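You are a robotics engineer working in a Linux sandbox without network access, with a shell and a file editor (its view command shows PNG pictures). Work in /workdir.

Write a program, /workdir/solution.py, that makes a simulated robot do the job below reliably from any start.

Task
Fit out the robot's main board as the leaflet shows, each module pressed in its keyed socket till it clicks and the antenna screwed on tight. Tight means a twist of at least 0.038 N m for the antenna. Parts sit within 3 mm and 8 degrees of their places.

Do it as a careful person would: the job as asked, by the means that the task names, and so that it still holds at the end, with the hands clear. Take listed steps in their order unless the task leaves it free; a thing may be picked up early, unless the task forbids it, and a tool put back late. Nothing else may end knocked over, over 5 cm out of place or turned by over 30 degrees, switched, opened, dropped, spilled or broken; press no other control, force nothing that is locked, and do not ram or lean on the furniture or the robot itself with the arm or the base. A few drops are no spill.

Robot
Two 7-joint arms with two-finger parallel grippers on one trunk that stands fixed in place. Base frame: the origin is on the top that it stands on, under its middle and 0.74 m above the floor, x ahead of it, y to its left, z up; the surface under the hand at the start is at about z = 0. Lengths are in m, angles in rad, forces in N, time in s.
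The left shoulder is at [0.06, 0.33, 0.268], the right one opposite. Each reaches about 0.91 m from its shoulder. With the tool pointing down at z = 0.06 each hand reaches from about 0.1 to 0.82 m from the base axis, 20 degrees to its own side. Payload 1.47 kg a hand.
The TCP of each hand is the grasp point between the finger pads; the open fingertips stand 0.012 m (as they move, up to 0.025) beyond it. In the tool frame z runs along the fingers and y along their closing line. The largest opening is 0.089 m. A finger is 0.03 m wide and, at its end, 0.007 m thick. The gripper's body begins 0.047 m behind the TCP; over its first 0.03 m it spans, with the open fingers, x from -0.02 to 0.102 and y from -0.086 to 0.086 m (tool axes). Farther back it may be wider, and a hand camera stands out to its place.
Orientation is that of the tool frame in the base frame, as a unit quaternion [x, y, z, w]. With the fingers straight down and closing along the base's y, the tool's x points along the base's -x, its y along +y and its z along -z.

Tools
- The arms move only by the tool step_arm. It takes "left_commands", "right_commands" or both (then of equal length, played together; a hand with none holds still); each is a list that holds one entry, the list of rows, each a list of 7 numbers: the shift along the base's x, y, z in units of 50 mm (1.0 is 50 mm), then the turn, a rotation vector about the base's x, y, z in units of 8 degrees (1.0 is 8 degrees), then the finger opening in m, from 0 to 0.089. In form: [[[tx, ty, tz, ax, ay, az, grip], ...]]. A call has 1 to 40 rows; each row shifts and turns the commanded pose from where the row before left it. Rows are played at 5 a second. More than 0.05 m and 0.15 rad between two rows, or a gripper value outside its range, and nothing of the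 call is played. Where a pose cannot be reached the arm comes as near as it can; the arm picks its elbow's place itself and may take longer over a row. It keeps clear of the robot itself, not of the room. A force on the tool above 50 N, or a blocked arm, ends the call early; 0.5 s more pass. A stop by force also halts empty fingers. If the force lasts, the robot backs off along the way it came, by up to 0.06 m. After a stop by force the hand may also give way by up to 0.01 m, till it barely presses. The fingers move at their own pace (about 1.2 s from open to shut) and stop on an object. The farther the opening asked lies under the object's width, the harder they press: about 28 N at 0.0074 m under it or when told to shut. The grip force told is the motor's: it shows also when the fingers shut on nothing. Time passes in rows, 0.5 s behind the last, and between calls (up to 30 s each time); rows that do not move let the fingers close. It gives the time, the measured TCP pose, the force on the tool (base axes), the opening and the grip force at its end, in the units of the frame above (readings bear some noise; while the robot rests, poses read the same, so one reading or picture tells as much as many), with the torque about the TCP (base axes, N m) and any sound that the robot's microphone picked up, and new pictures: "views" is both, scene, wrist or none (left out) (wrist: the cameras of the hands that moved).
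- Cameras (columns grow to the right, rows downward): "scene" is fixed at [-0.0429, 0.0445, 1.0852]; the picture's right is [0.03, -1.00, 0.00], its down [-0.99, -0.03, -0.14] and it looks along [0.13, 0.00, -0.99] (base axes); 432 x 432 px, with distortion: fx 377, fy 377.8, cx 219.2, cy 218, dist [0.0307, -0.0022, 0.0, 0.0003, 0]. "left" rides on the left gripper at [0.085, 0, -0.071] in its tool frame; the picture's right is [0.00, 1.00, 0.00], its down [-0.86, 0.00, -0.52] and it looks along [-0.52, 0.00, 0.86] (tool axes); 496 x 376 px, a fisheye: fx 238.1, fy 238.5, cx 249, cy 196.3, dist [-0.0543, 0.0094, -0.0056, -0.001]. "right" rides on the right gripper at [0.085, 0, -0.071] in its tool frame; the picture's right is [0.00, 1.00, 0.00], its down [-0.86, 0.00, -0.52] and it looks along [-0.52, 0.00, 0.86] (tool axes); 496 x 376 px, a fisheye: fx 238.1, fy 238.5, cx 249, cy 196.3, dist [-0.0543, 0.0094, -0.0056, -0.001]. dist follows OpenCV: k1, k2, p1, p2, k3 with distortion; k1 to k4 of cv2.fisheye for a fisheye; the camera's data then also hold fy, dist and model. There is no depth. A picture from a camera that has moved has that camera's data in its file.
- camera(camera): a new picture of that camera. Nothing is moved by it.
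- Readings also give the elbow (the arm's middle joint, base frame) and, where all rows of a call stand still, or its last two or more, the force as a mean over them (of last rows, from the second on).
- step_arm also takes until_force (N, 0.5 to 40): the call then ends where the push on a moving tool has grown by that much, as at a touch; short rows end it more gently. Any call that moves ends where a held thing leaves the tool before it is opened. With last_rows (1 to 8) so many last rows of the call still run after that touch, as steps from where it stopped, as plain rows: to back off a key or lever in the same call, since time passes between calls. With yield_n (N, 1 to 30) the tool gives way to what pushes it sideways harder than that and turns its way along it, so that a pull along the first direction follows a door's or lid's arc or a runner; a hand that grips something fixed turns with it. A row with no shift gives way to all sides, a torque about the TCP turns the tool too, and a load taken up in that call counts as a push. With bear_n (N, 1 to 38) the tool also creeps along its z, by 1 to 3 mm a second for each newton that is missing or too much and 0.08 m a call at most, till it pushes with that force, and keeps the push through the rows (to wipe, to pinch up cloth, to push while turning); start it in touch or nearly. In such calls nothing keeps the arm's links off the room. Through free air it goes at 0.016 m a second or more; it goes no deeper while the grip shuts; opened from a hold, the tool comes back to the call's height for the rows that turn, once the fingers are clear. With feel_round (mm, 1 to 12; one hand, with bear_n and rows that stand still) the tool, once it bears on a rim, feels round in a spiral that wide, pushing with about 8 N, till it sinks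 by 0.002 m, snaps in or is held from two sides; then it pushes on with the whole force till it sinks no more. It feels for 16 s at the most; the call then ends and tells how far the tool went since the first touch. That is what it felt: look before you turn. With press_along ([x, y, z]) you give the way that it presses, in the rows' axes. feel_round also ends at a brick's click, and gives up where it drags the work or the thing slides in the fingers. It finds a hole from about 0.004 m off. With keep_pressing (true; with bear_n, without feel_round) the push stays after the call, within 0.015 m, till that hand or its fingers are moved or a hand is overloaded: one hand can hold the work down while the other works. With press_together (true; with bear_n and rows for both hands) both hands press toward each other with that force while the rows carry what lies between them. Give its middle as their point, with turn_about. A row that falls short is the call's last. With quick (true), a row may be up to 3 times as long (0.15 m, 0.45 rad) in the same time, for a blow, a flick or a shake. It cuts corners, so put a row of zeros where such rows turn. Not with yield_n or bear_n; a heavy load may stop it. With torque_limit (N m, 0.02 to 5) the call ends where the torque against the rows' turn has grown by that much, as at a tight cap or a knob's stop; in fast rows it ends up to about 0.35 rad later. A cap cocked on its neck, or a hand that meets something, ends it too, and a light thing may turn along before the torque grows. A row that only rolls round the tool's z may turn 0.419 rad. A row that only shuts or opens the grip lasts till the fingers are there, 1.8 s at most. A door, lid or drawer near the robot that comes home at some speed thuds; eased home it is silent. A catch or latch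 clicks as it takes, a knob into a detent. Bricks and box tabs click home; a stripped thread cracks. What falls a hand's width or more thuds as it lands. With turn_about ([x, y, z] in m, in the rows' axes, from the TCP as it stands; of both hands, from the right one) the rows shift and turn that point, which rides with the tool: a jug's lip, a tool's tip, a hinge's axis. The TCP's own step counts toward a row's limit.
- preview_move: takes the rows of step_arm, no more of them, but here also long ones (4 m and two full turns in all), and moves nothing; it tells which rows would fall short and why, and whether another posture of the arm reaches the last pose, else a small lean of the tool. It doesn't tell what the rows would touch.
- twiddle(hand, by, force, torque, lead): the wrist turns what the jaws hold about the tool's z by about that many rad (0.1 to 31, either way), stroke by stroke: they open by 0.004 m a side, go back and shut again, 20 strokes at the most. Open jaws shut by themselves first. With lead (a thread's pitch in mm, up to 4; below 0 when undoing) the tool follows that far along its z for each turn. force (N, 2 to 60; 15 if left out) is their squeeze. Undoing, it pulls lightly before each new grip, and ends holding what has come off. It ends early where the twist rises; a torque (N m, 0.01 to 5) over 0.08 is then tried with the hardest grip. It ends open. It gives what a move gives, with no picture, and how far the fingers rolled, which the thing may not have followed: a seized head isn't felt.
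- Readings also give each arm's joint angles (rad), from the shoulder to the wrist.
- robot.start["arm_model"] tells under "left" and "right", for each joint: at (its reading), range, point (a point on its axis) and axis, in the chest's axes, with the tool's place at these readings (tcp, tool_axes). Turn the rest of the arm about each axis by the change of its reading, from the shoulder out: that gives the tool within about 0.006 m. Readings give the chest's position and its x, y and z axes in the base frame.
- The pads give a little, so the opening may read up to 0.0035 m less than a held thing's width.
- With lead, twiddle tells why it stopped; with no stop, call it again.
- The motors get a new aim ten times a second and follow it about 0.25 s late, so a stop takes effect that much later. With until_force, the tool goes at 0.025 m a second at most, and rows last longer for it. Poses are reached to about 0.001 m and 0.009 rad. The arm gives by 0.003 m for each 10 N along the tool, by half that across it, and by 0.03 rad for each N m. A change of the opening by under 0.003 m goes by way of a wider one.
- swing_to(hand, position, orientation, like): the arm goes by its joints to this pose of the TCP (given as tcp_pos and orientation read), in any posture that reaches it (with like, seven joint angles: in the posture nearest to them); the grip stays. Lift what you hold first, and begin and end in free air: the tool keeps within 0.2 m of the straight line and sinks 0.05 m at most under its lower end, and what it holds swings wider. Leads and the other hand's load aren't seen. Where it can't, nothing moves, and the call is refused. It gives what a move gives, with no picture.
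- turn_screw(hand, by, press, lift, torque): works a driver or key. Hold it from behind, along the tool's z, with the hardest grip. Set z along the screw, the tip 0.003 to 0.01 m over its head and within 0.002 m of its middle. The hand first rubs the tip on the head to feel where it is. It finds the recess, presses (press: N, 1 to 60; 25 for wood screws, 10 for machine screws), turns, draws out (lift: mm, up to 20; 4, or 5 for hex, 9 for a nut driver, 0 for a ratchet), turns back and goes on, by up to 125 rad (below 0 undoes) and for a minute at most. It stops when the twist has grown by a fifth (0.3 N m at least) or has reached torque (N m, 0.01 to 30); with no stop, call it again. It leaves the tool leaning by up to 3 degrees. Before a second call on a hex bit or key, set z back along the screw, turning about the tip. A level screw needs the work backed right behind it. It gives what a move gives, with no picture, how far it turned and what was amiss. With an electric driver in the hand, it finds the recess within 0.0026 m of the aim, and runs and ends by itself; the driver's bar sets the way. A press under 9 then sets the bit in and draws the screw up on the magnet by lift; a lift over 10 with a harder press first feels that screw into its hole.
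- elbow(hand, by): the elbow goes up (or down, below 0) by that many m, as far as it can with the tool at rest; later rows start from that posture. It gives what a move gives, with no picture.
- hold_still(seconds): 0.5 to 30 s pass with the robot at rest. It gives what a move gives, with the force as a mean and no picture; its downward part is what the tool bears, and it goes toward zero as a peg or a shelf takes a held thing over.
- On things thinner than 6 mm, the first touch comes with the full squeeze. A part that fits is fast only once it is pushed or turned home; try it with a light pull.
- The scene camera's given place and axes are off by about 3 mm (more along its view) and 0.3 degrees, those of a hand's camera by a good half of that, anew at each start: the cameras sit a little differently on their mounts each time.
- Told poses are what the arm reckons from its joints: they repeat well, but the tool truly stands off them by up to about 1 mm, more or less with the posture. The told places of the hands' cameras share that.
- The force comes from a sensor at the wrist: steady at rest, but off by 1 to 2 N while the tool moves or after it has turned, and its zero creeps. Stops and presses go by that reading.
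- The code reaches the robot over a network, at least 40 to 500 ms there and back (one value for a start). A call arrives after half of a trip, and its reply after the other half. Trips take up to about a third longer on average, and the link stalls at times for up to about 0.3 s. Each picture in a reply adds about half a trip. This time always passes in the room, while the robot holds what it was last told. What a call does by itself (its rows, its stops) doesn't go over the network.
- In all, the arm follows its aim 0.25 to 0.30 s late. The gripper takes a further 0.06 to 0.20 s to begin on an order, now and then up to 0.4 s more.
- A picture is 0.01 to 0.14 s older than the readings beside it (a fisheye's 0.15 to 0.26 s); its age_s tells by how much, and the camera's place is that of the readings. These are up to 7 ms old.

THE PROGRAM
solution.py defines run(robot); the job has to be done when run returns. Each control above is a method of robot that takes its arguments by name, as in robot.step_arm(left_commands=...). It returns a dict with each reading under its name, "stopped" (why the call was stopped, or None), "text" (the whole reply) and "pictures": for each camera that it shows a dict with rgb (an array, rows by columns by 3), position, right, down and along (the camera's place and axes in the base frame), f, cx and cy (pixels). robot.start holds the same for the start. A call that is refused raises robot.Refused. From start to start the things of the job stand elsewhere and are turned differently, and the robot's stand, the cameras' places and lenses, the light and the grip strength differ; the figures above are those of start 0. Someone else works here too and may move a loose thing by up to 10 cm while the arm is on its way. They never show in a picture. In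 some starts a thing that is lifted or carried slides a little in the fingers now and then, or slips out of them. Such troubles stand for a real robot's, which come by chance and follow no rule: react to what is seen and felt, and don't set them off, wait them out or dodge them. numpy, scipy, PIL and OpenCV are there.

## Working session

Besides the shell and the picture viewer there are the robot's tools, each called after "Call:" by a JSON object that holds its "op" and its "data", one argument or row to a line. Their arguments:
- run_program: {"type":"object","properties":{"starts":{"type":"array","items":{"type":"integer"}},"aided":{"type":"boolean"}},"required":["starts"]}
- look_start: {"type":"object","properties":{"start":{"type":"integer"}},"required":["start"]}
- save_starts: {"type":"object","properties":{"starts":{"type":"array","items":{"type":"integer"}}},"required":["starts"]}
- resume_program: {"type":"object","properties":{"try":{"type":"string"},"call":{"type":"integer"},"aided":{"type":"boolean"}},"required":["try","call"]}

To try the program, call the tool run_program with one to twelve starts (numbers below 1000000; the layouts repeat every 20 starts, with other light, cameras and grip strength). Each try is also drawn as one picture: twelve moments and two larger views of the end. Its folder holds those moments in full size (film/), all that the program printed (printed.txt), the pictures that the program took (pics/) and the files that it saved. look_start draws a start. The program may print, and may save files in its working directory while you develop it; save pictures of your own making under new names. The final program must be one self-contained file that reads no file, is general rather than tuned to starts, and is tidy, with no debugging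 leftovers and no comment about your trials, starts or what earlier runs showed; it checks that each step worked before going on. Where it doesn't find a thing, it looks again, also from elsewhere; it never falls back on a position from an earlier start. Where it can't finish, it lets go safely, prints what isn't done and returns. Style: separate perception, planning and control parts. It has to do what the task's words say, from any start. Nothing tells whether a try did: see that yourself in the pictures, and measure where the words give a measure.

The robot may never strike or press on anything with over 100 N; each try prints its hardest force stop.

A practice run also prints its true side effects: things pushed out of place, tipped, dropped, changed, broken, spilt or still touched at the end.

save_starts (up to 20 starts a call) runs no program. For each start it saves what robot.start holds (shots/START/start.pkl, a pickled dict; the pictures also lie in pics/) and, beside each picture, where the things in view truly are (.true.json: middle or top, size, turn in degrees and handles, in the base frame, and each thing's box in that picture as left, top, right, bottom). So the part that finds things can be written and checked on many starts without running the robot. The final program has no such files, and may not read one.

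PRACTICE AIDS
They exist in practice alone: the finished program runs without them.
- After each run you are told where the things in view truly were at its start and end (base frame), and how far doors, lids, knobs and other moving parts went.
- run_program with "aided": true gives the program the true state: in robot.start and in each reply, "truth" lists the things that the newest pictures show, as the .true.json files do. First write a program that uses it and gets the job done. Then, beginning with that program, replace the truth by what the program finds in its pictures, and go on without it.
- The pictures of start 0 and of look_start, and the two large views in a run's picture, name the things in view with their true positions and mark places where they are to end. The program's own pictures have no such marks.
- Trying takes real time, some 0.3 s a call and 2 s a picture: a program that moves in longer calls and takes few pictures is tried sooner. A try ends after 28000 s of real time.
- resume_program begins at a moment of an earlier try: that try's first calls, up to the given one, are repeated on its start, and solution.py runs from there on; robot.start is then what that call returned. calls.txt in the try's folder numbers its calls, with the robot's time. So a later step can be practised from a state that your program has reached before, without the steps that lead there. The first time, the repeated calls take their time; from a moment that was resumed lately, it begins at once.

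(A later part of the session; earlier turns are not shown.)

View /workdir/runs/040_start14/film.png

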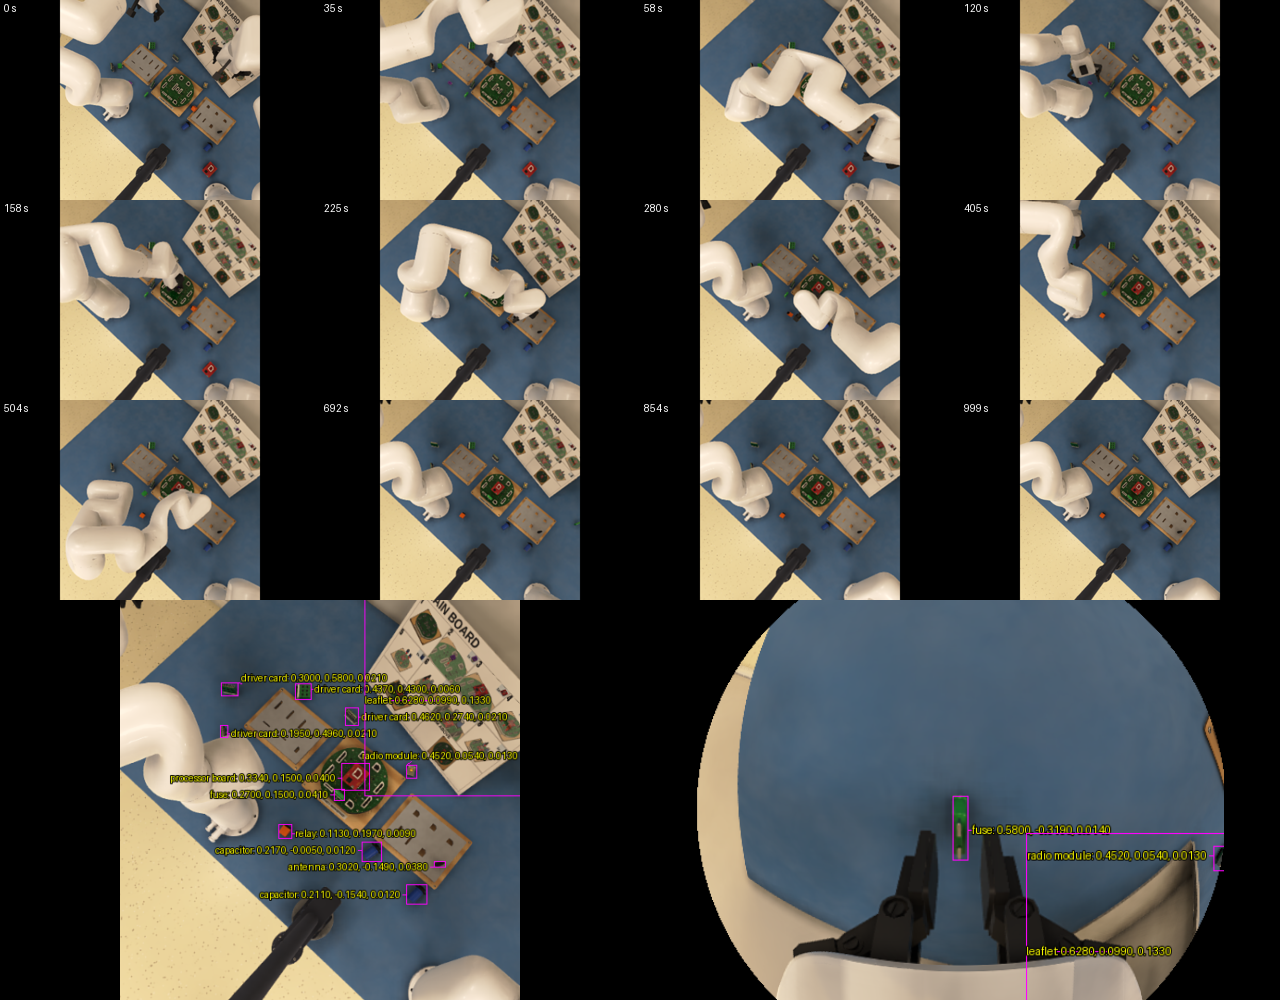

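```bash
cd /workdir; wc -l src/*.py; cat src/55_grasp_planning.py
```

```text
    20 src/00_head.py
   181 src/10_geometry.py
   427 src/20_models.py
   101 src/25_world.py
    46 src/28_colours.py
   153 src/30_camera.py
   174 src/32_fitting.py
   167 src/34_finding.py
    91 src/36_tracking.py
   274 src/50_motion_planning.py
   298 src/55_grasp_planning.py
   181 src/70_arm.py
   142 src/75_rig.py
   136 src/78_scout.py
   202 src/80_handler.py
   170 src/90_job.py
  2763 total
# ======================================================================================
# Planning: how to take hold of a part, and where to bring it
# ======================================================================================

LEAST_GAP, PLANNED_GAP, AMPLE_GAP = 0.4 * MM, 1.2 * MM, 6 * MM
LEAST_BITE = 3.2 * MM
FINGER_PLAYS = (7 * MM, 4.5 * MM, 2.5 * MM)
STEEPEST, STEEPEST_SEATING = 61 * DEG, 36 * DEG
SHOULDER_BERTH, FINGER_BERTH = 0.045, 0.032


@dataclass(eq=False)
class Grasp:
    """The tool's pose in a part's frame, and the faces that it squeezes."""
    tool: Pose
    grip: Grip


@dataclass(eq=False)
class Access:
    """Where the hand takes or leaves a part, how wide it opens there, and its straight way out."""
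    tool: Pose
    opening: float
    way_out: np.ndarray

    @property
    def outside(self):
        return self.tool.shifted(self.way_out)


@dataclass(eq=False)
class Pick:
    arm: Kinematics
    grasp: Grasp
    access: Access
    moves: int


@dataclass(eq=False)
class Drop:
    """Where a held part is to go: into a seat, or else onto the mat."""
    pose: Pose
    access: Access
    seat: int | None = None


def cheapest_first(candidates, complete, slack=0.0):
    """Yield (cost, result) by rising cost. Candidates are (cost so far, item); `complete` gives the rest."""
    done = []
    for count, (bound, item) in enumerate(sorted(candidates, key=lambda candidate: candidate[0])):
        while done and done[0][0] <= bound + slack:
            yield heapq.heappop(done)[::2]
        extra, result = complete(item)
        if extra < math.inf:
            heapq.heappush(done, (bound + extra, count, result))
    yield from (entry[::2] for entry in sorted(done))


def cheapest(options):
    return next(options, (math.inf, None))


def gap_cost(gap):
    return 1.2 * MM / np.clip(gap, 0.1 * MM, AMPLE_GAP) - 0.2


def tilt_of(tool):
    return angle_between(tool.R[:, 2], -Z)


def tool_turns(grip):
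    """The tool's rotations in the part's frame that close along the grip's axis."""
    closing, a, b = np.roll(rotation(Z * grip.turn), -grip.axis, axis=1).T
    for angle, y in itertools.product(np.arange(0, 360, 5) * DEG, (closing, -closing)):
        z = math.cos(angle) * a + math.sin(angle) * b
        yield np.array([np.cross(y, z), y, z]).T


@functools.lru_cache(maxsize=None)
def stages(kind):
    """The ways to put a part down, in groups: those from which it takes one move to seat it, two, and so on."""
    def linked(downs, goals, grips):
        return [down for down in downs if any(
            angle_between(down, goal) < 105 * DEG and max(abs(down @ grip.closing), abs(goal @ grip.closing)) < 0.3
            for goal in goals for grip in grips)]

    left = [down for down in kind.rests[1:] if kind.rests_firmly(down)]
    groups = [[-Z] if kind.stands else linked(left, [-Z], [grip for grip in kind.grips if grip.seats])]
    while groups[-1]:
        left = [down for down in left if all(down is not other for other in groups[-1])]
        groups.append(linked(left, groups[-1], [grip for grip in kind.grips if grip.tips]))
    return groups[:-1]


def holds(grip, R, poses, seating, shoulders):
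    """(cost, place of the TCP) for a tool turned by R, with its fingertips above z = 0 in all poses."""
    x, y, z = (grip.face @ R).T
    tips, middles = (grid.ravel() for grid in np.meshgrid(z.min() + np.arange(4, 24, 1.25) * MM,
                                                          x.mean() + np.arange(-20, 21, 2) * MM))
    inward = np.minimum(PAD_HALF_WIDTH - np.abs(x - middles[:, None]), tips[:, None] - z)
    bite, touching = inward.max(axis=1), inward > 0
    share = touching / np.maximum(touching.sum(axis=1, keepdims=True), 1)
    centre = share @ grip.face
    span = np.sqrt(np.maximum(share @ (grip.face ** 2).sum(axis=1) - (centre ** 2).sum(axis=1), 0))
    fingertips = np.c_[middles, np.full(len(tips), y[0]), tips] @ R.T
    corners = rectangle(2 * PAD_HALF_WIDTH, grip.width + 14 * MM) @ R[:, :2].T
    gaps = np.array([pose(fingertips)[:, 2] + (corners @ pose.R[2]).min() for pose in poses])
    berth = np.min([shoulders.distances(poses[0](fingertips + corner)) for corner in corners], axis=(0, 1))
    costs = (8 * MM / np.clip(bite, MM, 14 * MM) + 3 * MM / np.clip(span, MM, 7 * MM) + gap_cost(gaps).sum(axis=0)
             + np.abs(centre @ R[:, 0] - middles) / (40 * MM) + np.maximum(0, FINGER_BERTH - berth) / (3 * MM)
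             + seating * np.linalg.norm(centre[:, :2], axis=1) / (5 * MM))
    usable = (bite > LEAST_BITE * (1 + seating / 2)) & (gaps.min(axis=0) > PLANNED_GAP)
    return zip(costs[usable], (fingertips - R[:, 2] * fingertip(grip.width))[usable])


def crowding(world, tool, opening):
    """A cost for a hand that comes so near to a shoulder that the robot may refuse to go there."""
    return (SHOULDER_BERTH - hand_body(opening).clearance(world.shoulders, tool, SHOULDER_BERTH)) / 0.02


def squeezed(grasp):
    """The grasp as it ends up once the pads have shut: the part is centred and lies flat on them."""
    grip, part = grasp.grip, grasp.tool.inverse
    centre, axis = part(grip.face.mean(axis=0)), part.R @ grip.closing
    return Grasp(part.turned(swing(axis, Y * np.sign(axis[1])), centre).shifted(-Y * centre[1]).inverse, grip)


class Planner:
    """Plans the handling of one part. A move is one pick and one drop; the last drop seats it."""

    def __init__(self, world, part, at_hand=None):
        self.world, self.part, self.kind, self.at_hand = world, part, part.kind, at_hand
        self.obstacles = {arm: world.obstacles(arm, [part]) for arm in world.arms}
        self.own_blocks = Obstacles(part.kind.blocks)
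        self.effort = 0

    def rests_for(self, moves):
        """How to put the part down if it is to be seated in that many moves, this one included."""
        groups = stages(self.kind)
        return groups[min(moves - 2, len(groups) - 1)] if moves else self.kind.rests

    def access(self, arm, pose, grasp, least=PLANNED_GAP):
        """The best way for the hand in to the part at a pose, and out with it: (cost, Access)."""
        kind, obstacles, tool, width = self.kind, self.obstacles[arm], pose @ grasp.tool, grasp.grip.width
        gap = hand_body(width).clearance(obstacles, tool, AMPLE_GAP, least)
        if gap < least:
            return math.inf, None
        tips = tool([(x, 0, fingertip(width)) for x in (-PAD_HALF_WIDTH, PAD_HALF_WIDTH)])
        rubbing = min(kind.body.clearance(obstacles, pose), MM) - 1.5 * MM

        def complete(choice):
            opening, way = choice
            length = max(0.02, (pose(kind.hull) @ way).max() - (tips @ way).min() + 0.008)
            open_gap = gap
            for shift in np.linspace(0, length, 4)[:, None] * way:
                open_gap = hand_body(opening).clearance(obstacles, tool.shifted(shift), open_gap, least)
                if open_gap < least or not kind.body.clears(obstacles, pose.shifted(shift / 2), rubbing):
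                    return math.inf, None
            access = Access(tool, opening, length * way)
            return gap_cost(open_gap) + crowding(self.world, access.outside, opening), access

        ways = [(0.0, unit(Z - tool.R[:, 1] * tool.R[2, 1]))] + [(0.2, -tool.R[:, 2])] * (tilt_of(tool) > 12 * DEG)
        return cheapest(cheapest_first([(cost + 2.5 * MM / play - 0.35, (width + 2 * play, way))
                                        for play in FINGER_PLAYS for cost, way in ways], complete))

    def picks(self, pose, moves, tries=6, wanted=None):
        """Yield picks of the part at a pose after which it can be seated in so many moves, best first."""
        goals = ([Pose(p=-Z * (PLUG_LENGTH if self.kind is not ANTENNA else MM))] if moves == 1
                 else [self.kind.resting(down, 0, 0, 0) for down in self.rests_for(moves)])
        candidates = []
        for grip in self.kind.grips:
            for R, goal in itertools.product(tool_turns(grip), goals if grip.seats or moves > 1 else []):
                tilts = np.arccos(np.clip([-pose.R[2] @ R[:, 2], -goal.R[2] @ R[:, 2]], -1, 1))
                if tilts[0] < STEEPEST and tilts[1] < (STEEPEST_SEATING - 5 * DEG if moves == 1 else STEEPEST):
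                    cost = 0.8 * (tilts ** 2).sum() + (moves == 1) * 5 * tilts[1] + 0.3 * (not grip.seats)
                    candidates += [(cost + 0.3 * (arm is not self.at_hand), (arm, grip, R, goal)) for arm in self.world.arms]
        options = cheapest_first(candidates, lambda choice: self.best_hold(pose, moves, *choice), slack=1.6)
        for pick in itertools.islice(filter(wanted, (pick for _, pick in options)), tries):
            if next(self.drops(pick.arm, pick.grasp, moves), None):
                yield pick

    def best_hold(self, pose, moves, arm, grip, R, goal):
        """With the tool turned by R in the part's frame: (cost, Pick)."""
        obstacles, middle = self.obstacles[arm], Pose(R, grip.face.mean(axis=0) - 0.025 * R[:, 2])
        strain = arm.strain(pose @ middle, obstacles) if self.effort < 40000 else math.inf
        seats = []
        if moves == 1 and strain < math.inf:
            strains = [(arm.strain(seat @ middle, obstacles), seat) for _, seat in self.seats()]
            seats = [seat for cost, seat in sorted(strains, key=lambda pair: pair[0]) if cost < math.inf]
            strain += min(cost for cost, _ in strains)
        self.effort += 5
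        if strain == math.inf:
            return math.inf, None
        hand, ajar = hand_body(grip.width), hand_body(grip.width + 5 * MM)
        floor = Obstacles([TABLE_BLOCK.placed(goal.inverse)])

        def complete(place):
            self.effort += 1
            grasp = Grasp(Pose(R, place), grip)
            if not (ajar.clears(self.own_blocks, grasp.tool, 1.4 * MM) and hand.clears(floor, grasp.tool, PLANNED_GAP)):
                return math.inf, None
            cost, access = self.access(arm, pose, grasp)
            if not access:
                return math.inf, None
            cost = max(0.0, cost - gap_cost(hand.clearance(Obstacles([TABLE_BLOCK]), access.tool)))
            if seats:
                self.effort += 2
                costs = (self.access(arm, seat, grasp)[0] for seat in seats)
                cost += next((cost for cost in costs if cost < math.inf), math.inf)
            return cost, Pick(arm, grasp, access, moves)

        places = holds(grip, R, (pose, goal), moves == 1, self.world.shoulders)
        cost, pick = cheapest(cheapest_first(places, complete, slack=0.25 + crowding(self.world, pose @ middle, grip.width)))
        return cost + strain, pick

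    def seats(self):
        """The fuse between two neighbours goes in first, while the hand can still lean over the socket beside it."""
        free = self.world.free_seats(self.kind)[:1 if self.kind is FUSE else None]
        return [(seat, self.world.seat_pose(self.kind, seat) @ twin) for seat in free for twin in self.kind.twins]

    def drop_at(self, arm, grasp, gap, pose, seat=None):
        """(cost, Drop) for bringing the held part to a pose."""
        self.effort += 5
        obstacles, tool = self.obstacles[arm], pose @ grasp.tool
        strain = arm.strain(tool, obstacles)
        cost, access = self.access(arm, pose, grasp, gap) if strain < math.inf else (math.inf, None)
        if not access:
            return math.inf, None
        return cost + max(strain, arm.strain(access.outside, obstacles)), Drop(pose, access, seat)

    def drops(self, arm, grasp, moves, gap=PLANNED_GAP, tries=6):
        """Yield drops of the held part after which it can be seated in time, best first. 0 moves: any drop."""
        if moves == 1:
            if grasp.grip.seats and tilt_of(grasp.tool) < STEEPEST_SEATING:
                options = cheapest_first([(0.0, choice) for choice in self.seats()],
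                                         lambda choice: self.drop_at(arm, grasp, gap, choice[1], choice[0]))
                yield from (drop for _, drop in options)
            return
        candidates, table = [], Obstacles([TABLE_BLOCK])
        for down in self.rests_for(moves):
            tool = self.kind.resting(down, 0, 0, 0) @ grasp.tool
            if tilt_of(tool) < STEEPEST + 5 * DEG and hand_body(grasp.grip.width).clears(table, tool, gap):
                wobble = 0.0 if moves or self.kind.rests_firmly(down) else 2.0
                candidates += [(cost + wobble + tilt_of(tool), (down, *spot[:2], yaw * DEG))
                               for cost, spot in self.spots(arm, moves == 2) for yaw in range(0, 360, 30)]
        options = cheapest_first(candidates, lambda choice: self.drop_at(arm, grasp, gap, self.kind.resting(*choice)), slack=0.5)
        for _, drop in itertools.islice(options, tries):
            if not moves or next(self.picks(drop.pose, moves - 1, tries=2), None):
                yield drop

    @functools.lru_cache(maxsize=8)
    def spots(self, arm, for_seating):
        """(cost, place) of roomy spots on the mat, within easy reach of this arm and of one that can seat the part."""
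        places = COARSE_MAP + 0.005 * Z
        room = np.minimum(Obstacles(self.world.blocks([self.part])[1:]).distances(places).min(axis=0),
                          self.world.inside(places) - 0.06)
        stretch = {other: np.maximum(0, np.abs(other.radius(places) - 0.45) - 0.1) / 0.12 for other in self.world.arms}
        seaters = [other for other in self.world.arms if not for_seating
                   or any(abs(other.radius(seat.p) - 0.46) < 0.25 for _, seat in self.seats())]
        worst = np.maximum(stretch[arm], np.min([stretch[other] for other in seaters or [arm]], axis=0))
        headroom = Obstacles(self.world.furniture()).distances(places + 0.08 * Z).min(axis=0)
        costs = (0.1 / np.clip(room, 0.001, 0.09) + 0.3 / np.clip(headroom, 0.001, 0.2) + 1.5 * worst ** 2
                 + np.linalg.norm(places - self.part.middle, axis=1))
        usable, chosen = (room > self.kind.shape.reach + 0.012) & (worst < 1.3), []
        while usable.any() and len(chosen) < 8:
            best = np.flatnonzero(usable)[np.argmin(costs[usable])]
            chosen.append((costs[best], places[best]))
            usable &= np.linalg.norm(places - places[best], axis=1) > 0.06
        return chosen

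    def plans(self, move_counts, admits):
        """Yield ways to begin, each unlike those before it and those that missed, for each count of moves in turn."""
        offered = list(self.part.misses)

        def wanted(pick):
            self.effort += 100
            return all(pick.arm is not other.arm or pick.access.tool.angle_to(other.access.tool) > 20 * DEG
                       for other in offered) and admits(pick.arm, pick.access)

        for moves in move_counts:
            self.effort = 0
            for pick in self.picks(self.part.pose, moves, 12 if moves == 1 else 5, wanted):
                offered.append(pick)
                yield pick


def plan_screwing(world, antenna, at_hand):
    """Yield (arm, grasp, access) for holding the antenna's nut from straight above, best first."""
    grip, options = ANTENNA.grips[0], []
    for arm, yaw in itertools.product(world.arms, np.arange(0, 360, 30) * DEG):
        obstacles = world.obstacles(arm, [antenna])
        tool = Pose(tool_rotation(yaw), antenna.pose.p + Z * (4 * MM + fingertip(grip.width)))
        grasp = Grasp(antenna.pose.inverse @ tool, grip)
        cost = arm.strain(tool, obstacles) + abs(wrap(yaw - arm.azimuth(tool.p) - math.pi)) + (arm is not at_hand)
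        if cost < math.inf and hand_body(grip.width + 0.01).clears(obstacles, tool, PLANNED_GAP):
            options.append((cost, arm, grasp, Access(tool, grip.width + 0.012, 0.06 * Z)))
    for _, *option in sorted(options, key=lambda option: option[0]):
        yield option
```

```bash
cd /workdir; cat src/80_handler.py
```

```text
# ======================================================================================
# Control: handling the parts
# ======================================================================================

FAST, EASY, GENTLE = 5 * MM, 1.5 * MM, 0.6 * MM
TIGHTENING, THREAD_PITCH, LEAST_TURNS = 0.06, 0.7, 2


class Handler:
    """Picks parts up, puts them down, presses them home and screws the antenna on."""

    def __init__(self, rig, scout):
        self.rig, self.scout, self.world = rig, scout, rig.world
        self.turns = 0.0

    def sight(self, arm, part):
        """Check in the newest picture that a loose part is still there, and take its pose from it.
        A seated part goes with the board."""
        if part.seat is not None:
            part.pose = track_place(self.world, self.world.seat_pose(part.kind, part.seat), [arm.view])
            return
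        pose = track_part(self.world, part, arm.view)
        gone = shows_gone(self.world, Part(part.kind, pose), arm.view, [part])
        trace('sight', part.kind.name, gone, offset(part.pose, pose, part.kind.shape), compare(part.kind, pose)) #DEV
        if gone or not near(part.kind, pose, part.pose, 3.5 * MM, 5 * DEG):
            part.suspect = True
            raise Setback(f'the {part.kind.name} is not as it was seen before')
        part.pose = pose

    def sight_held(self, arm):
        """Take from the newest picture how the part sits in the fingers. Returns whether it sits as before."""
        part, grasp = arm.held.part, arm.held.grasp
        before, fit = part.pose, track_held(self.world, part, arm.view, grasp.grip)
        part.pose, arm.held.grasp = fit.pose, Grasp(fit.pose.inverse @ arm.tool, grasp.grip)
        trace('sight_held', part.kind.name, 'q %.1f' % fit.quality, compare(part.kind, fit.pose)) #DEV
        return near(part.kind, fit.pose, before, 2 * MM, 3 * DEG)

    def reach_round(self, arm, part, grasp, way_out):
        """From just outside, bring the open fingers round a resting part."""
        self.sight(arm, part)
        if self.scout.notice(arm.view, part):
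            raise Setback('something nearby has moved')
        goal = part.pose @ grasp.tool
        try:
            for _ in range(2):
                stages = [(goal.shifted(unit(way_out) * max(0.0, min(left, (arm.tool.p - goal.p) @ unit(way_out)))), pace)
                          for left, pace in ((1.0, FAST), (4 * MM, FAST), (0.0, EASY))]
                if not arm.creep(stages, 7, look=True) or norm(arm.tool.p - goal.p) < 1.2 * MM:
                    return self.sight(arm, part)
            raise Blocked(f'the fingers met something on their way to the {part.kind.name}')
        except Setback:
            arm.slide(way_out)
            raise

    def pick(self, part, pick):
        """Take hold of a part and lift it. Returns False if there is no route to it."""
        arm, grip, way_out = self.rig.arm_with(pick.arm), pick.grasp.grip, pick.access.way_out
        trace('PICK', part.kind.name, arm.name, 'moves', pick.moves, 'axis', grip.axis, 'tilt %.0f' % (tilt_of(pick.access.tool) / DEG), 'opening', pick.access.opening, 'tcp', pick.access.tool.p) #DEV
        if not self.rig.approach(arm, pick.access):
            return False
        self.reach_round(arm, part, pick.grasp, way_out)
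        arm.set_opening(0.0)
        part.views = []
        if not -4 * MM < arm.width - grip.width < 2 * MM:
            part.suspect, width = True, arm.width
            arm.set_opening(pick.access.opening)
            arm.slide(way_out)
            raise Blocked(f'the fingers shut to {width / MM:.0f} mm on the {part.kind.name}, not as planned')
        arm.held, part.misses = Hold(part, squeezed(Grasp(part.pose.inverse @ arm.tool, grip))), []
        arm.slide(way_out, look=True)
        self.sight_held(arm)
        return True

    def release(self, arm, access):
        """Open the fingers, draw back and take a picture."""
        arm.held = None
        arm.set_opening(access.opening)
        arm.slide(access.way_out, look=True)

    def bring(self, arm, drop):
        """Carry the held part to just short of a drop. Returns False if there is no route."""
        trace('DROP', arm.held.part.kind.name, 'seat', drop.seat, 'tilt %.0f' % (tilt_of(drop.access.tool) / DEG), 'part tilt %.0f' % (angle_between(drop.pose.R[:, 2], Z) / DEG), drop.pose.p) #DEV
        if not self.rig.approach(arm, drop.access):
            return False
        if not self.sight_held(arm):
            raise Setback(f'the {arm.held.part.kind.name} has slid in the fingers')
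        return True

    def lower(self, arm, pose, brisk, beyond, force):
        """Lower the held part toward a pose till it touches. Returns how far above the pose it then is."""
        goal = pose @ arm.held.grasp.tool
        height = arm.tool.p[2] - goal.p[2]
        stages = [(goal.shifted(Z * min(height, above)), pace)
                  for above, pace in ((1.0, FAST), (brisk + 3 * MM, FAST), (brisk, EASY), (-beyond, GENTLE))]
        arm.creep(stages, force)
        return arm.tool.p[2] - goal.p[2]

    def put_down(self, arm, drop):
        """Set the held part on the mat. At an early touch another spot is tried once."""
        part = arm.held.part
        for _ in range(3):
            height = self.lower(arm, drop.pose, 2 * MM, 4 * MM, 2.5)
            trace('put down at height %.1f' % (height / MM), truth_of(arm)) #DEV
            if height < 3 * MM:
                break
        if height >= 3 * MM and not arm.held.doubtful:
            arm.held.doubtful = True
            self.world.hazards.append(Block(drop.pose, (0.03, 0.03, height + 0.01)))
            arm.slide(drop.access.way_out)
            raise Setback(f'something is in the way where the {part.kind.name} was to be put down')
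        self.release(arm, drop.access)
        part.pose, part.doubt, part.suspect = drop.pose, 2 * MM, True
        trace('after release', compare(part.kind, part.pose)) #DEV

    def let_go(self, arm):
        """With nowhere to bring the held part, set it down on whatever is below."""
        part = arm.held.part
        arm.creep([(arm.tool.shifted(-Z * part.pose(part.kind.hull)[:, 2].min()), FAST)], 3)
        self.release(arm, Access(arm.tool, arm.width + 8 * MM, 0.05 * Z))
        part.doubt, part.suspect = 2 * MM, True

    def push_home(self, arm, seat, spiral):
        """Feel the held part into its socket and press. Returns whether it has clicked."""
        clicks = arm.clicks
        self.lower(arm, seat, PLUG_LENGTH + 1.5 * MM, MM, 3)
        if arm.clicks == clicks:
            arm.feel(20, spiral)
        for force in (20, 32):
            trace('pressed', (seat.inverse @ arm.held.part.pose).p / MM, arm.clicks > clicks, truth_of(arm)) if force == 20 or arm.clicks == clicks else None #DEV
            if arm.clicks == clicks and (seat.inverse @ arm.held.part.pose).p[2] < 3 * MM:
                arm.push(force)
        return arm.clicks > clicks

    def set_on_post(self, arm, seat, spiral):
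        """Feel the held antenna onto its post, where it sits above its thread. Returns whether it is on.
        Once on, it must not be lifted: it would pull the radio module out."""
        self.lower(arm, seat, PLUG_LENGTH + 1.5 * MM, 0.0, 2)
        found = arm.feel(5, spiral - 1)
        trace('antenna', (seat.inverse @ arm.held.part.pose).p / MM, truth_of(arm)) #DEV
        return (seat.inverse @ arm.held.part.pose).p[2] < (8 if found else 4) * MM

    def seat(self, arm, drop):
        """Put the held part into its seat, and check that it is there."""
        part = arm.held.part
        insert = self.set_on_post if part.kind is ANTENNA else self.push_home
        for spiral in (3, 4, 5):
            if insert(arm, track_place(self.world, drop.pose, [arm.view]), spiral):
                break
            arm.slide(drop.access.way_out, look=True)
            if not self.sight_held(arm):
                raise Setback(f'the {part.kind.name} has slid in the fingers')
        else:
            part.failures += 1
            arm.held.doubtful = True
            raise Setback(f'the {part.kind.name} does not go into its socket')
        self.release(arm, drop.access)
        part.pose, part.doubt = drop.pose.shifted(Z * 2 * MM * (part.kind is ANTENNA)), 0.5 * MM
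        if not self.sits(part):
            part.suspect = True
            raise Setback(f'the {part.kind.name} is not in its place')
        part.seat = drop.seat

    def sits(self, part):
        """Whether a part is where it should be on the board: by the newest picture, or else by two more."""
        return (shows_seated(self.world, part, [self.rig.at_hand.view])
                or shows_seated(self.world, part, self.scout.views_around(part.middle, CLOSE, 2)))

    def screw(self, arm, turns):
        """Turn the antenna between the fingers. Returns whether the twist rose to TIGHTENING."""
        reply = arm.read(arm.robot.twiddle(hand=arm.name, by=2 * math.pi * turns, force=15, torque=TIGHTENING,
                                           lead=math.copysign(THREAD_PITCH, turns)))
        rolled = re.search(r'fingers rolled: -?([\d.]+)', reply['text'])
        self.turns += math.copysign(float(rolled[1]) / (2 * math.pi), turns) if rolled else 0.0
        return 'rose to the torque' in reply['text']

    def tighten(self, antenna):
        """Screw the antenna down till it holds the full twist twice running. Binding early, it is eased back."""
        at_hand = self.rig.at_hand and self.rig.at_hand.kinematics
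        for kinematics, grasp, access in plan_screwing(self.world, antenna, at_hand):
            arm = self.rig.arm_with(kinematics)
            if self.rig.approach(arm, access):
                break
        else:
            raise Setback('no hand can get at the antenna')
        self.reach_round(arm, antenna, grasp, access.way_out)
        stops = 0
        for _ in range(8):
            stops = stops + 1 if self.screw(arm, 1) else 0
            if stops == 2 and self.turns > LEAST_TURNS:
                break
            if stops == 2:
                self.screw(arm, -0.5)
                stops = 0
        arm.set_opening(access.opening)
        arm.follow([arm.kinematics.line(arm.tool, Pose(access.tool.R, arm.tool.p), arm.joints)])
        arm.slide(access.way_out, look=True)
        antenna.pose = self.world.seat_pose(ANTENNA, antenna.seat)
        if not self.sits(antenna):
            antenna.seat, antenna.suspect, self.turns = None, True, 0.0
            raise Setback('the antenna is not in its place')
        if stops < 2:
            raise Setback('the antenna has not come tight')
```

```bash
cd /workdir; cat src/90_job.py; cat t24.py; cat build.py; cat ed.py
```

```text
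# ======================================================================================
# Control: the job
# ======================================================================================

ROUNDS_PER_PART = 45


class Job:
    """Works through the leaflet. Each round looks at how things stand, and does the next thing."""

    def __init__(self, robot):
        self.rig = Rig(robot)
        self.world = self.rig.world
        self.scout = Scout(self.rig)
        self.handler = Handler(self.rig, self.scout)
        self.surveyed = self.tight = False
        self.searches = 0

    @property
    def step(self):
        """The first kind of part of which not all are in their seats."""
        return next((kind for kind in STEPS if self.world.free_seats(kind)), None)

    @property
    def holder(self):
        return next((arm for arm in self.rig.arms if arm.held), None)

    def planner(self, part):
        return Planner(self.world, part, self.rig.at_hand and self.rig.at_hand.kinematics)

    def do(self):
        rounds, seated = 0, len(self.world.seated())
        while not self.tight:
            if len(self.world.seated()) > seated:
                rounds, seated = 0, len(self.world.seated())
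            if rounds == ROUNDS_PER_PART:
                raise GiveUp('too many tries at the same step')
            rounds += 1
            checkpoint(self) #DEV
            try:
                self.advance()
            except (Setback, self.rig.arms[0].robot.Refused) as setback:
                print(f'Setback: {setback}.')
                trace('SETBACK', setback) #DEV
                self.recover()

    def advance(self):
        world = self.world
        suspects = [part for part in world.loose() if part.suspect]
        if not world.leaflet or not world.bench:
            self.scout.find_furniture()
        elif not self.surveyed:
            self.scout.survey()
            self.surveyed = True
            if world.missing():
                self.scout.search(thorough=False)
            trace('survey', [kind.name for kind in world.missing()], *['\n     %s %s' % (p.kind.name, compare(p.kind, p.pose)) for p in world.parts]) #DEV
        elif self.holder:
            self.deliver(self.holder)
        elif suspects:
            self.scout.examine(suspects[0])
        elif self.scout.trails:
            self.scout.search(thorough=False)
        elif not self.step:
            self.handler.tighten(next(part for part in world.parts if part.kind is ANTENNA))
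            self.tight = True
        elif world.loose(self.step):
            self.fetch(self.step)
        else:
            self.search_again()

    def search_again(self):
        """A part that is due is missing. Search widely; the second time, doubt all that was found before."""
        self.searches += 1
        if self.searches > 3:
            raise GiveUp(f'a {self.step.name} was not found')
        if self.searches > 1:
            self.world.parts = [part for part in self.world.parts if part.seat is not None or part.kind is ANTENNA]
            self.world.hazards = []
            self.scout.survey()
        self.scout.search(thorough=True)

    def fetch(self, kind):
        """Pick up a part of that kind, or else move a neighbour out of its way."""
        hand = (self.rig.at_hand or self.rig.arms[0]).tool.p
        parts = sorted(self.world.loose(kind), key=lambda part: (
            part.failures, not part.views or part.doubt > MM, part.pose.R[2, 2] < 0.9, norm(part.middle - hand)))
        part = parts[0]
        if not self.know(part):
            return
        if not self.pick(part, (1, 2, 3, 4)):
            part.failures, part.misses = part.failures + 1, []
            if all(other.failures for other in parts):
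                self.make_room(part)

    def know(self, part):
        """See to it that a part's pose is known well. Returns False if something else needs looking at first."""
        if (part.doubt > 0.5 * MM or not part.views) and not self.scout.examine(part):
            return False
        self.scout.sharpen_neighbours(part)
        return not any(other.suspect for other in self.world.loose())

    def pick(self, part, move_counts):
        """Try the best ways to pick a part up. Returns whether one had a route."""
        for pick in itertools.islice(self.planner(part).plans(move_counts, self.rig.admits), 8):
            try:
                if self.handler.pick(part, pick):
                    return True
            except Blocked:
                part.misses.append(pick)
                raise
        return False

    def make_room(self, part):
        """Move away what lies near a part or near its seat, or else the part itself."""
        places = np.array([part.middle] + [seat.p for _, seat in self.planner(part).seats()])
        distances = {other: np.linalg.norm(places - other.middle, axis=1).min()
                     for other in self.world.loose() if other is not part}
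        for other in sorted((other for other in distances if distances[other] < 0.11), key=distances.get) + [part]:
            if not self.know(other) or self.pick(other, (2, 3, 0) if other is not part else (0,)):
                return
        part.suspect = True
        raise Setback(f'there is no way to take hold of the {part.kind.name}')

    def deliver(self, arm):
        """Bring the held part to its seat if its turn has come and it is held fit for that; else put it down."""
        part = arm.held.part
        planner = self.planner(part)
        due = part.kind is self.step and not arm.held.doubtful
        for moves in (1, 2, 3, 4, 0)[not due:]:
            planner.effort = 0
            for drop in itertools.islice(planner.drops(arm.kinematics, arm.held.grasp, moves, LEAST_GAP), 4):
                if self.handler.bring(arm, drop):
                    (self.handler.put_down if drop.seat is None else self.handler.seat)(arm, drop)
                    if part.seat is not None:
                        print(f'The {part.kind.name} is in its place.')
                    return
        raise Setback(f'there is nowhere to bring the {part.kind.name}')

    def recover(self):
        """After a setback: a part that has left the fingers has to be looked for."""
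        arm = self.holder
        if arm and arm.empty:
            self.scout.lose(arm.held.part, arm.tool.p)
            arm.held, arm.opening = None, 0.01

    def wind_up(self):
        """Let go safely, take the hands out of the way and tell what is left undone."""
        for attempt in range(4):
            try:
                if self.holder:
                    self.holder.held.doubtful = True
                    (self.deliver if attempt < 2 else self.handler.let_go)(self.holder)
                for arm in self.rig.arms:
                    self.rig.park(arm)
                break
            except (Setback, self.rig.arms[0].robot.Refused):
                self.recover()
        undone = [f'{len(self.world.free_seats(kind))} x {kind.name}' for kind in STEPS if self.world.free_seats(kind)]
        undone += ['tightening the antenna'] * (not self.tight)
        print(f"Not done: {', '.join(undone)}." if undone else 'The main board is fitted out.')


def run(robot):
    job = Job(robot)
    try:
        job.do()
    except GiveUp as reason:
        print(f'Giving up: {reason}.')
    job.wind_up()
from core import *
import sys
W,part,views,fit=restore('runs/040_start14/snap_0319_examine.pkl'); part.pose=fit.pose; part.doubt=.5*MM
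P=Planner(W,part); arm=W.arms[1]
print('wall',W.furniture()[-1].pose.p[0]-W.furniture()[-1].half[0], [h.pose.p for h in W.hazards])
print([(round(c,1),p[:2].round(2).tolist()) for c,p in P.spots(arm,True)])
od=P.drops
def drops(arm,grasp,moves,*a,**k):
    e=P.effort; r=next(od(arm,grasp,moves,*a,**k),None)
    print('  '*(4-moves),'drops',moves,'LR'[W.arms.index(arm)],'gtilt %.0f'%(tilt_of(grasp.tool)/DEG),r and r.pose.p,'effort',e,P.effort)
    if r: yield r
P.drops=drops
t=time.time(); print(next(P.plans((2,),lambda k,a:True),None),time.time()-t)
"""build.py -> core.py (dev import); build.py dev -> also solution.py with tracing; build.py final -> clean solution.py"""
import glob,sys
src='\n\n'.join(open(f).read().rstrip('\n')+'\n' for f in sorted(glob.glob('/workdir/src/*.py')))
dev="import os; os.environ['OPENBLAS_NUM_THREADS']='1'\n"+src+open('/workdir/devwrap.py').read()
clean=''.join(l for l in src.splitlines(True) if not l.rstrip().endswith('#DEV'))
open('/workdir/core.py','w').write(dev); open('/workdir/clean.py','w').write(clean)
compile(clean,'clean','exec')
if 'dev' in sys.argv: open('/workdir/solution.py','w').write(dev)
if 'final' in sys.argv: open('/workdir/solution.py','w').write(clean)
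print(clean.count('\n'),'lines')
if 'exp' in sys.argv:
    open('/workdir/solution.py','w').write(dev+open(sys.argv[2]).read()); open('/workdir/resume.txt','w').write('/workdir/runs/'+sys.argv[3])
if 'resume' in sys.argv:
    open('/workdir/solution.py','w').write(dev); open('/workdir/resume.txt','w').write('/workdir/runs/'+sys.argv[2])
class F:
    def __init__(s,name):
        import glob; s.p=glob.glob('/workdir/src/%s*.py'%name)[0]; s.t=open(s.p).read()
    def rep(s,a,b,n=1):
        assert s.t.count(a)>=1,('missing',a[:80]); assert n==0 or s.t.count(a)==n,('count',s.t.count(a),a[:80]); s.t=s.t.replace(a,b); open(s.p,'w').write(s.t); return s
    def between(s,a,b,new):
        i=s.t.index(a); j=s.t.index(b,i+1) if b else len(s.t); s.t=s.t[:i]+new+s.t[j:]; open(s.p,'w').write(s.t); return s
    def add(s,new): s.t+=new; open(s.p,'w').write(s.t); return s
```

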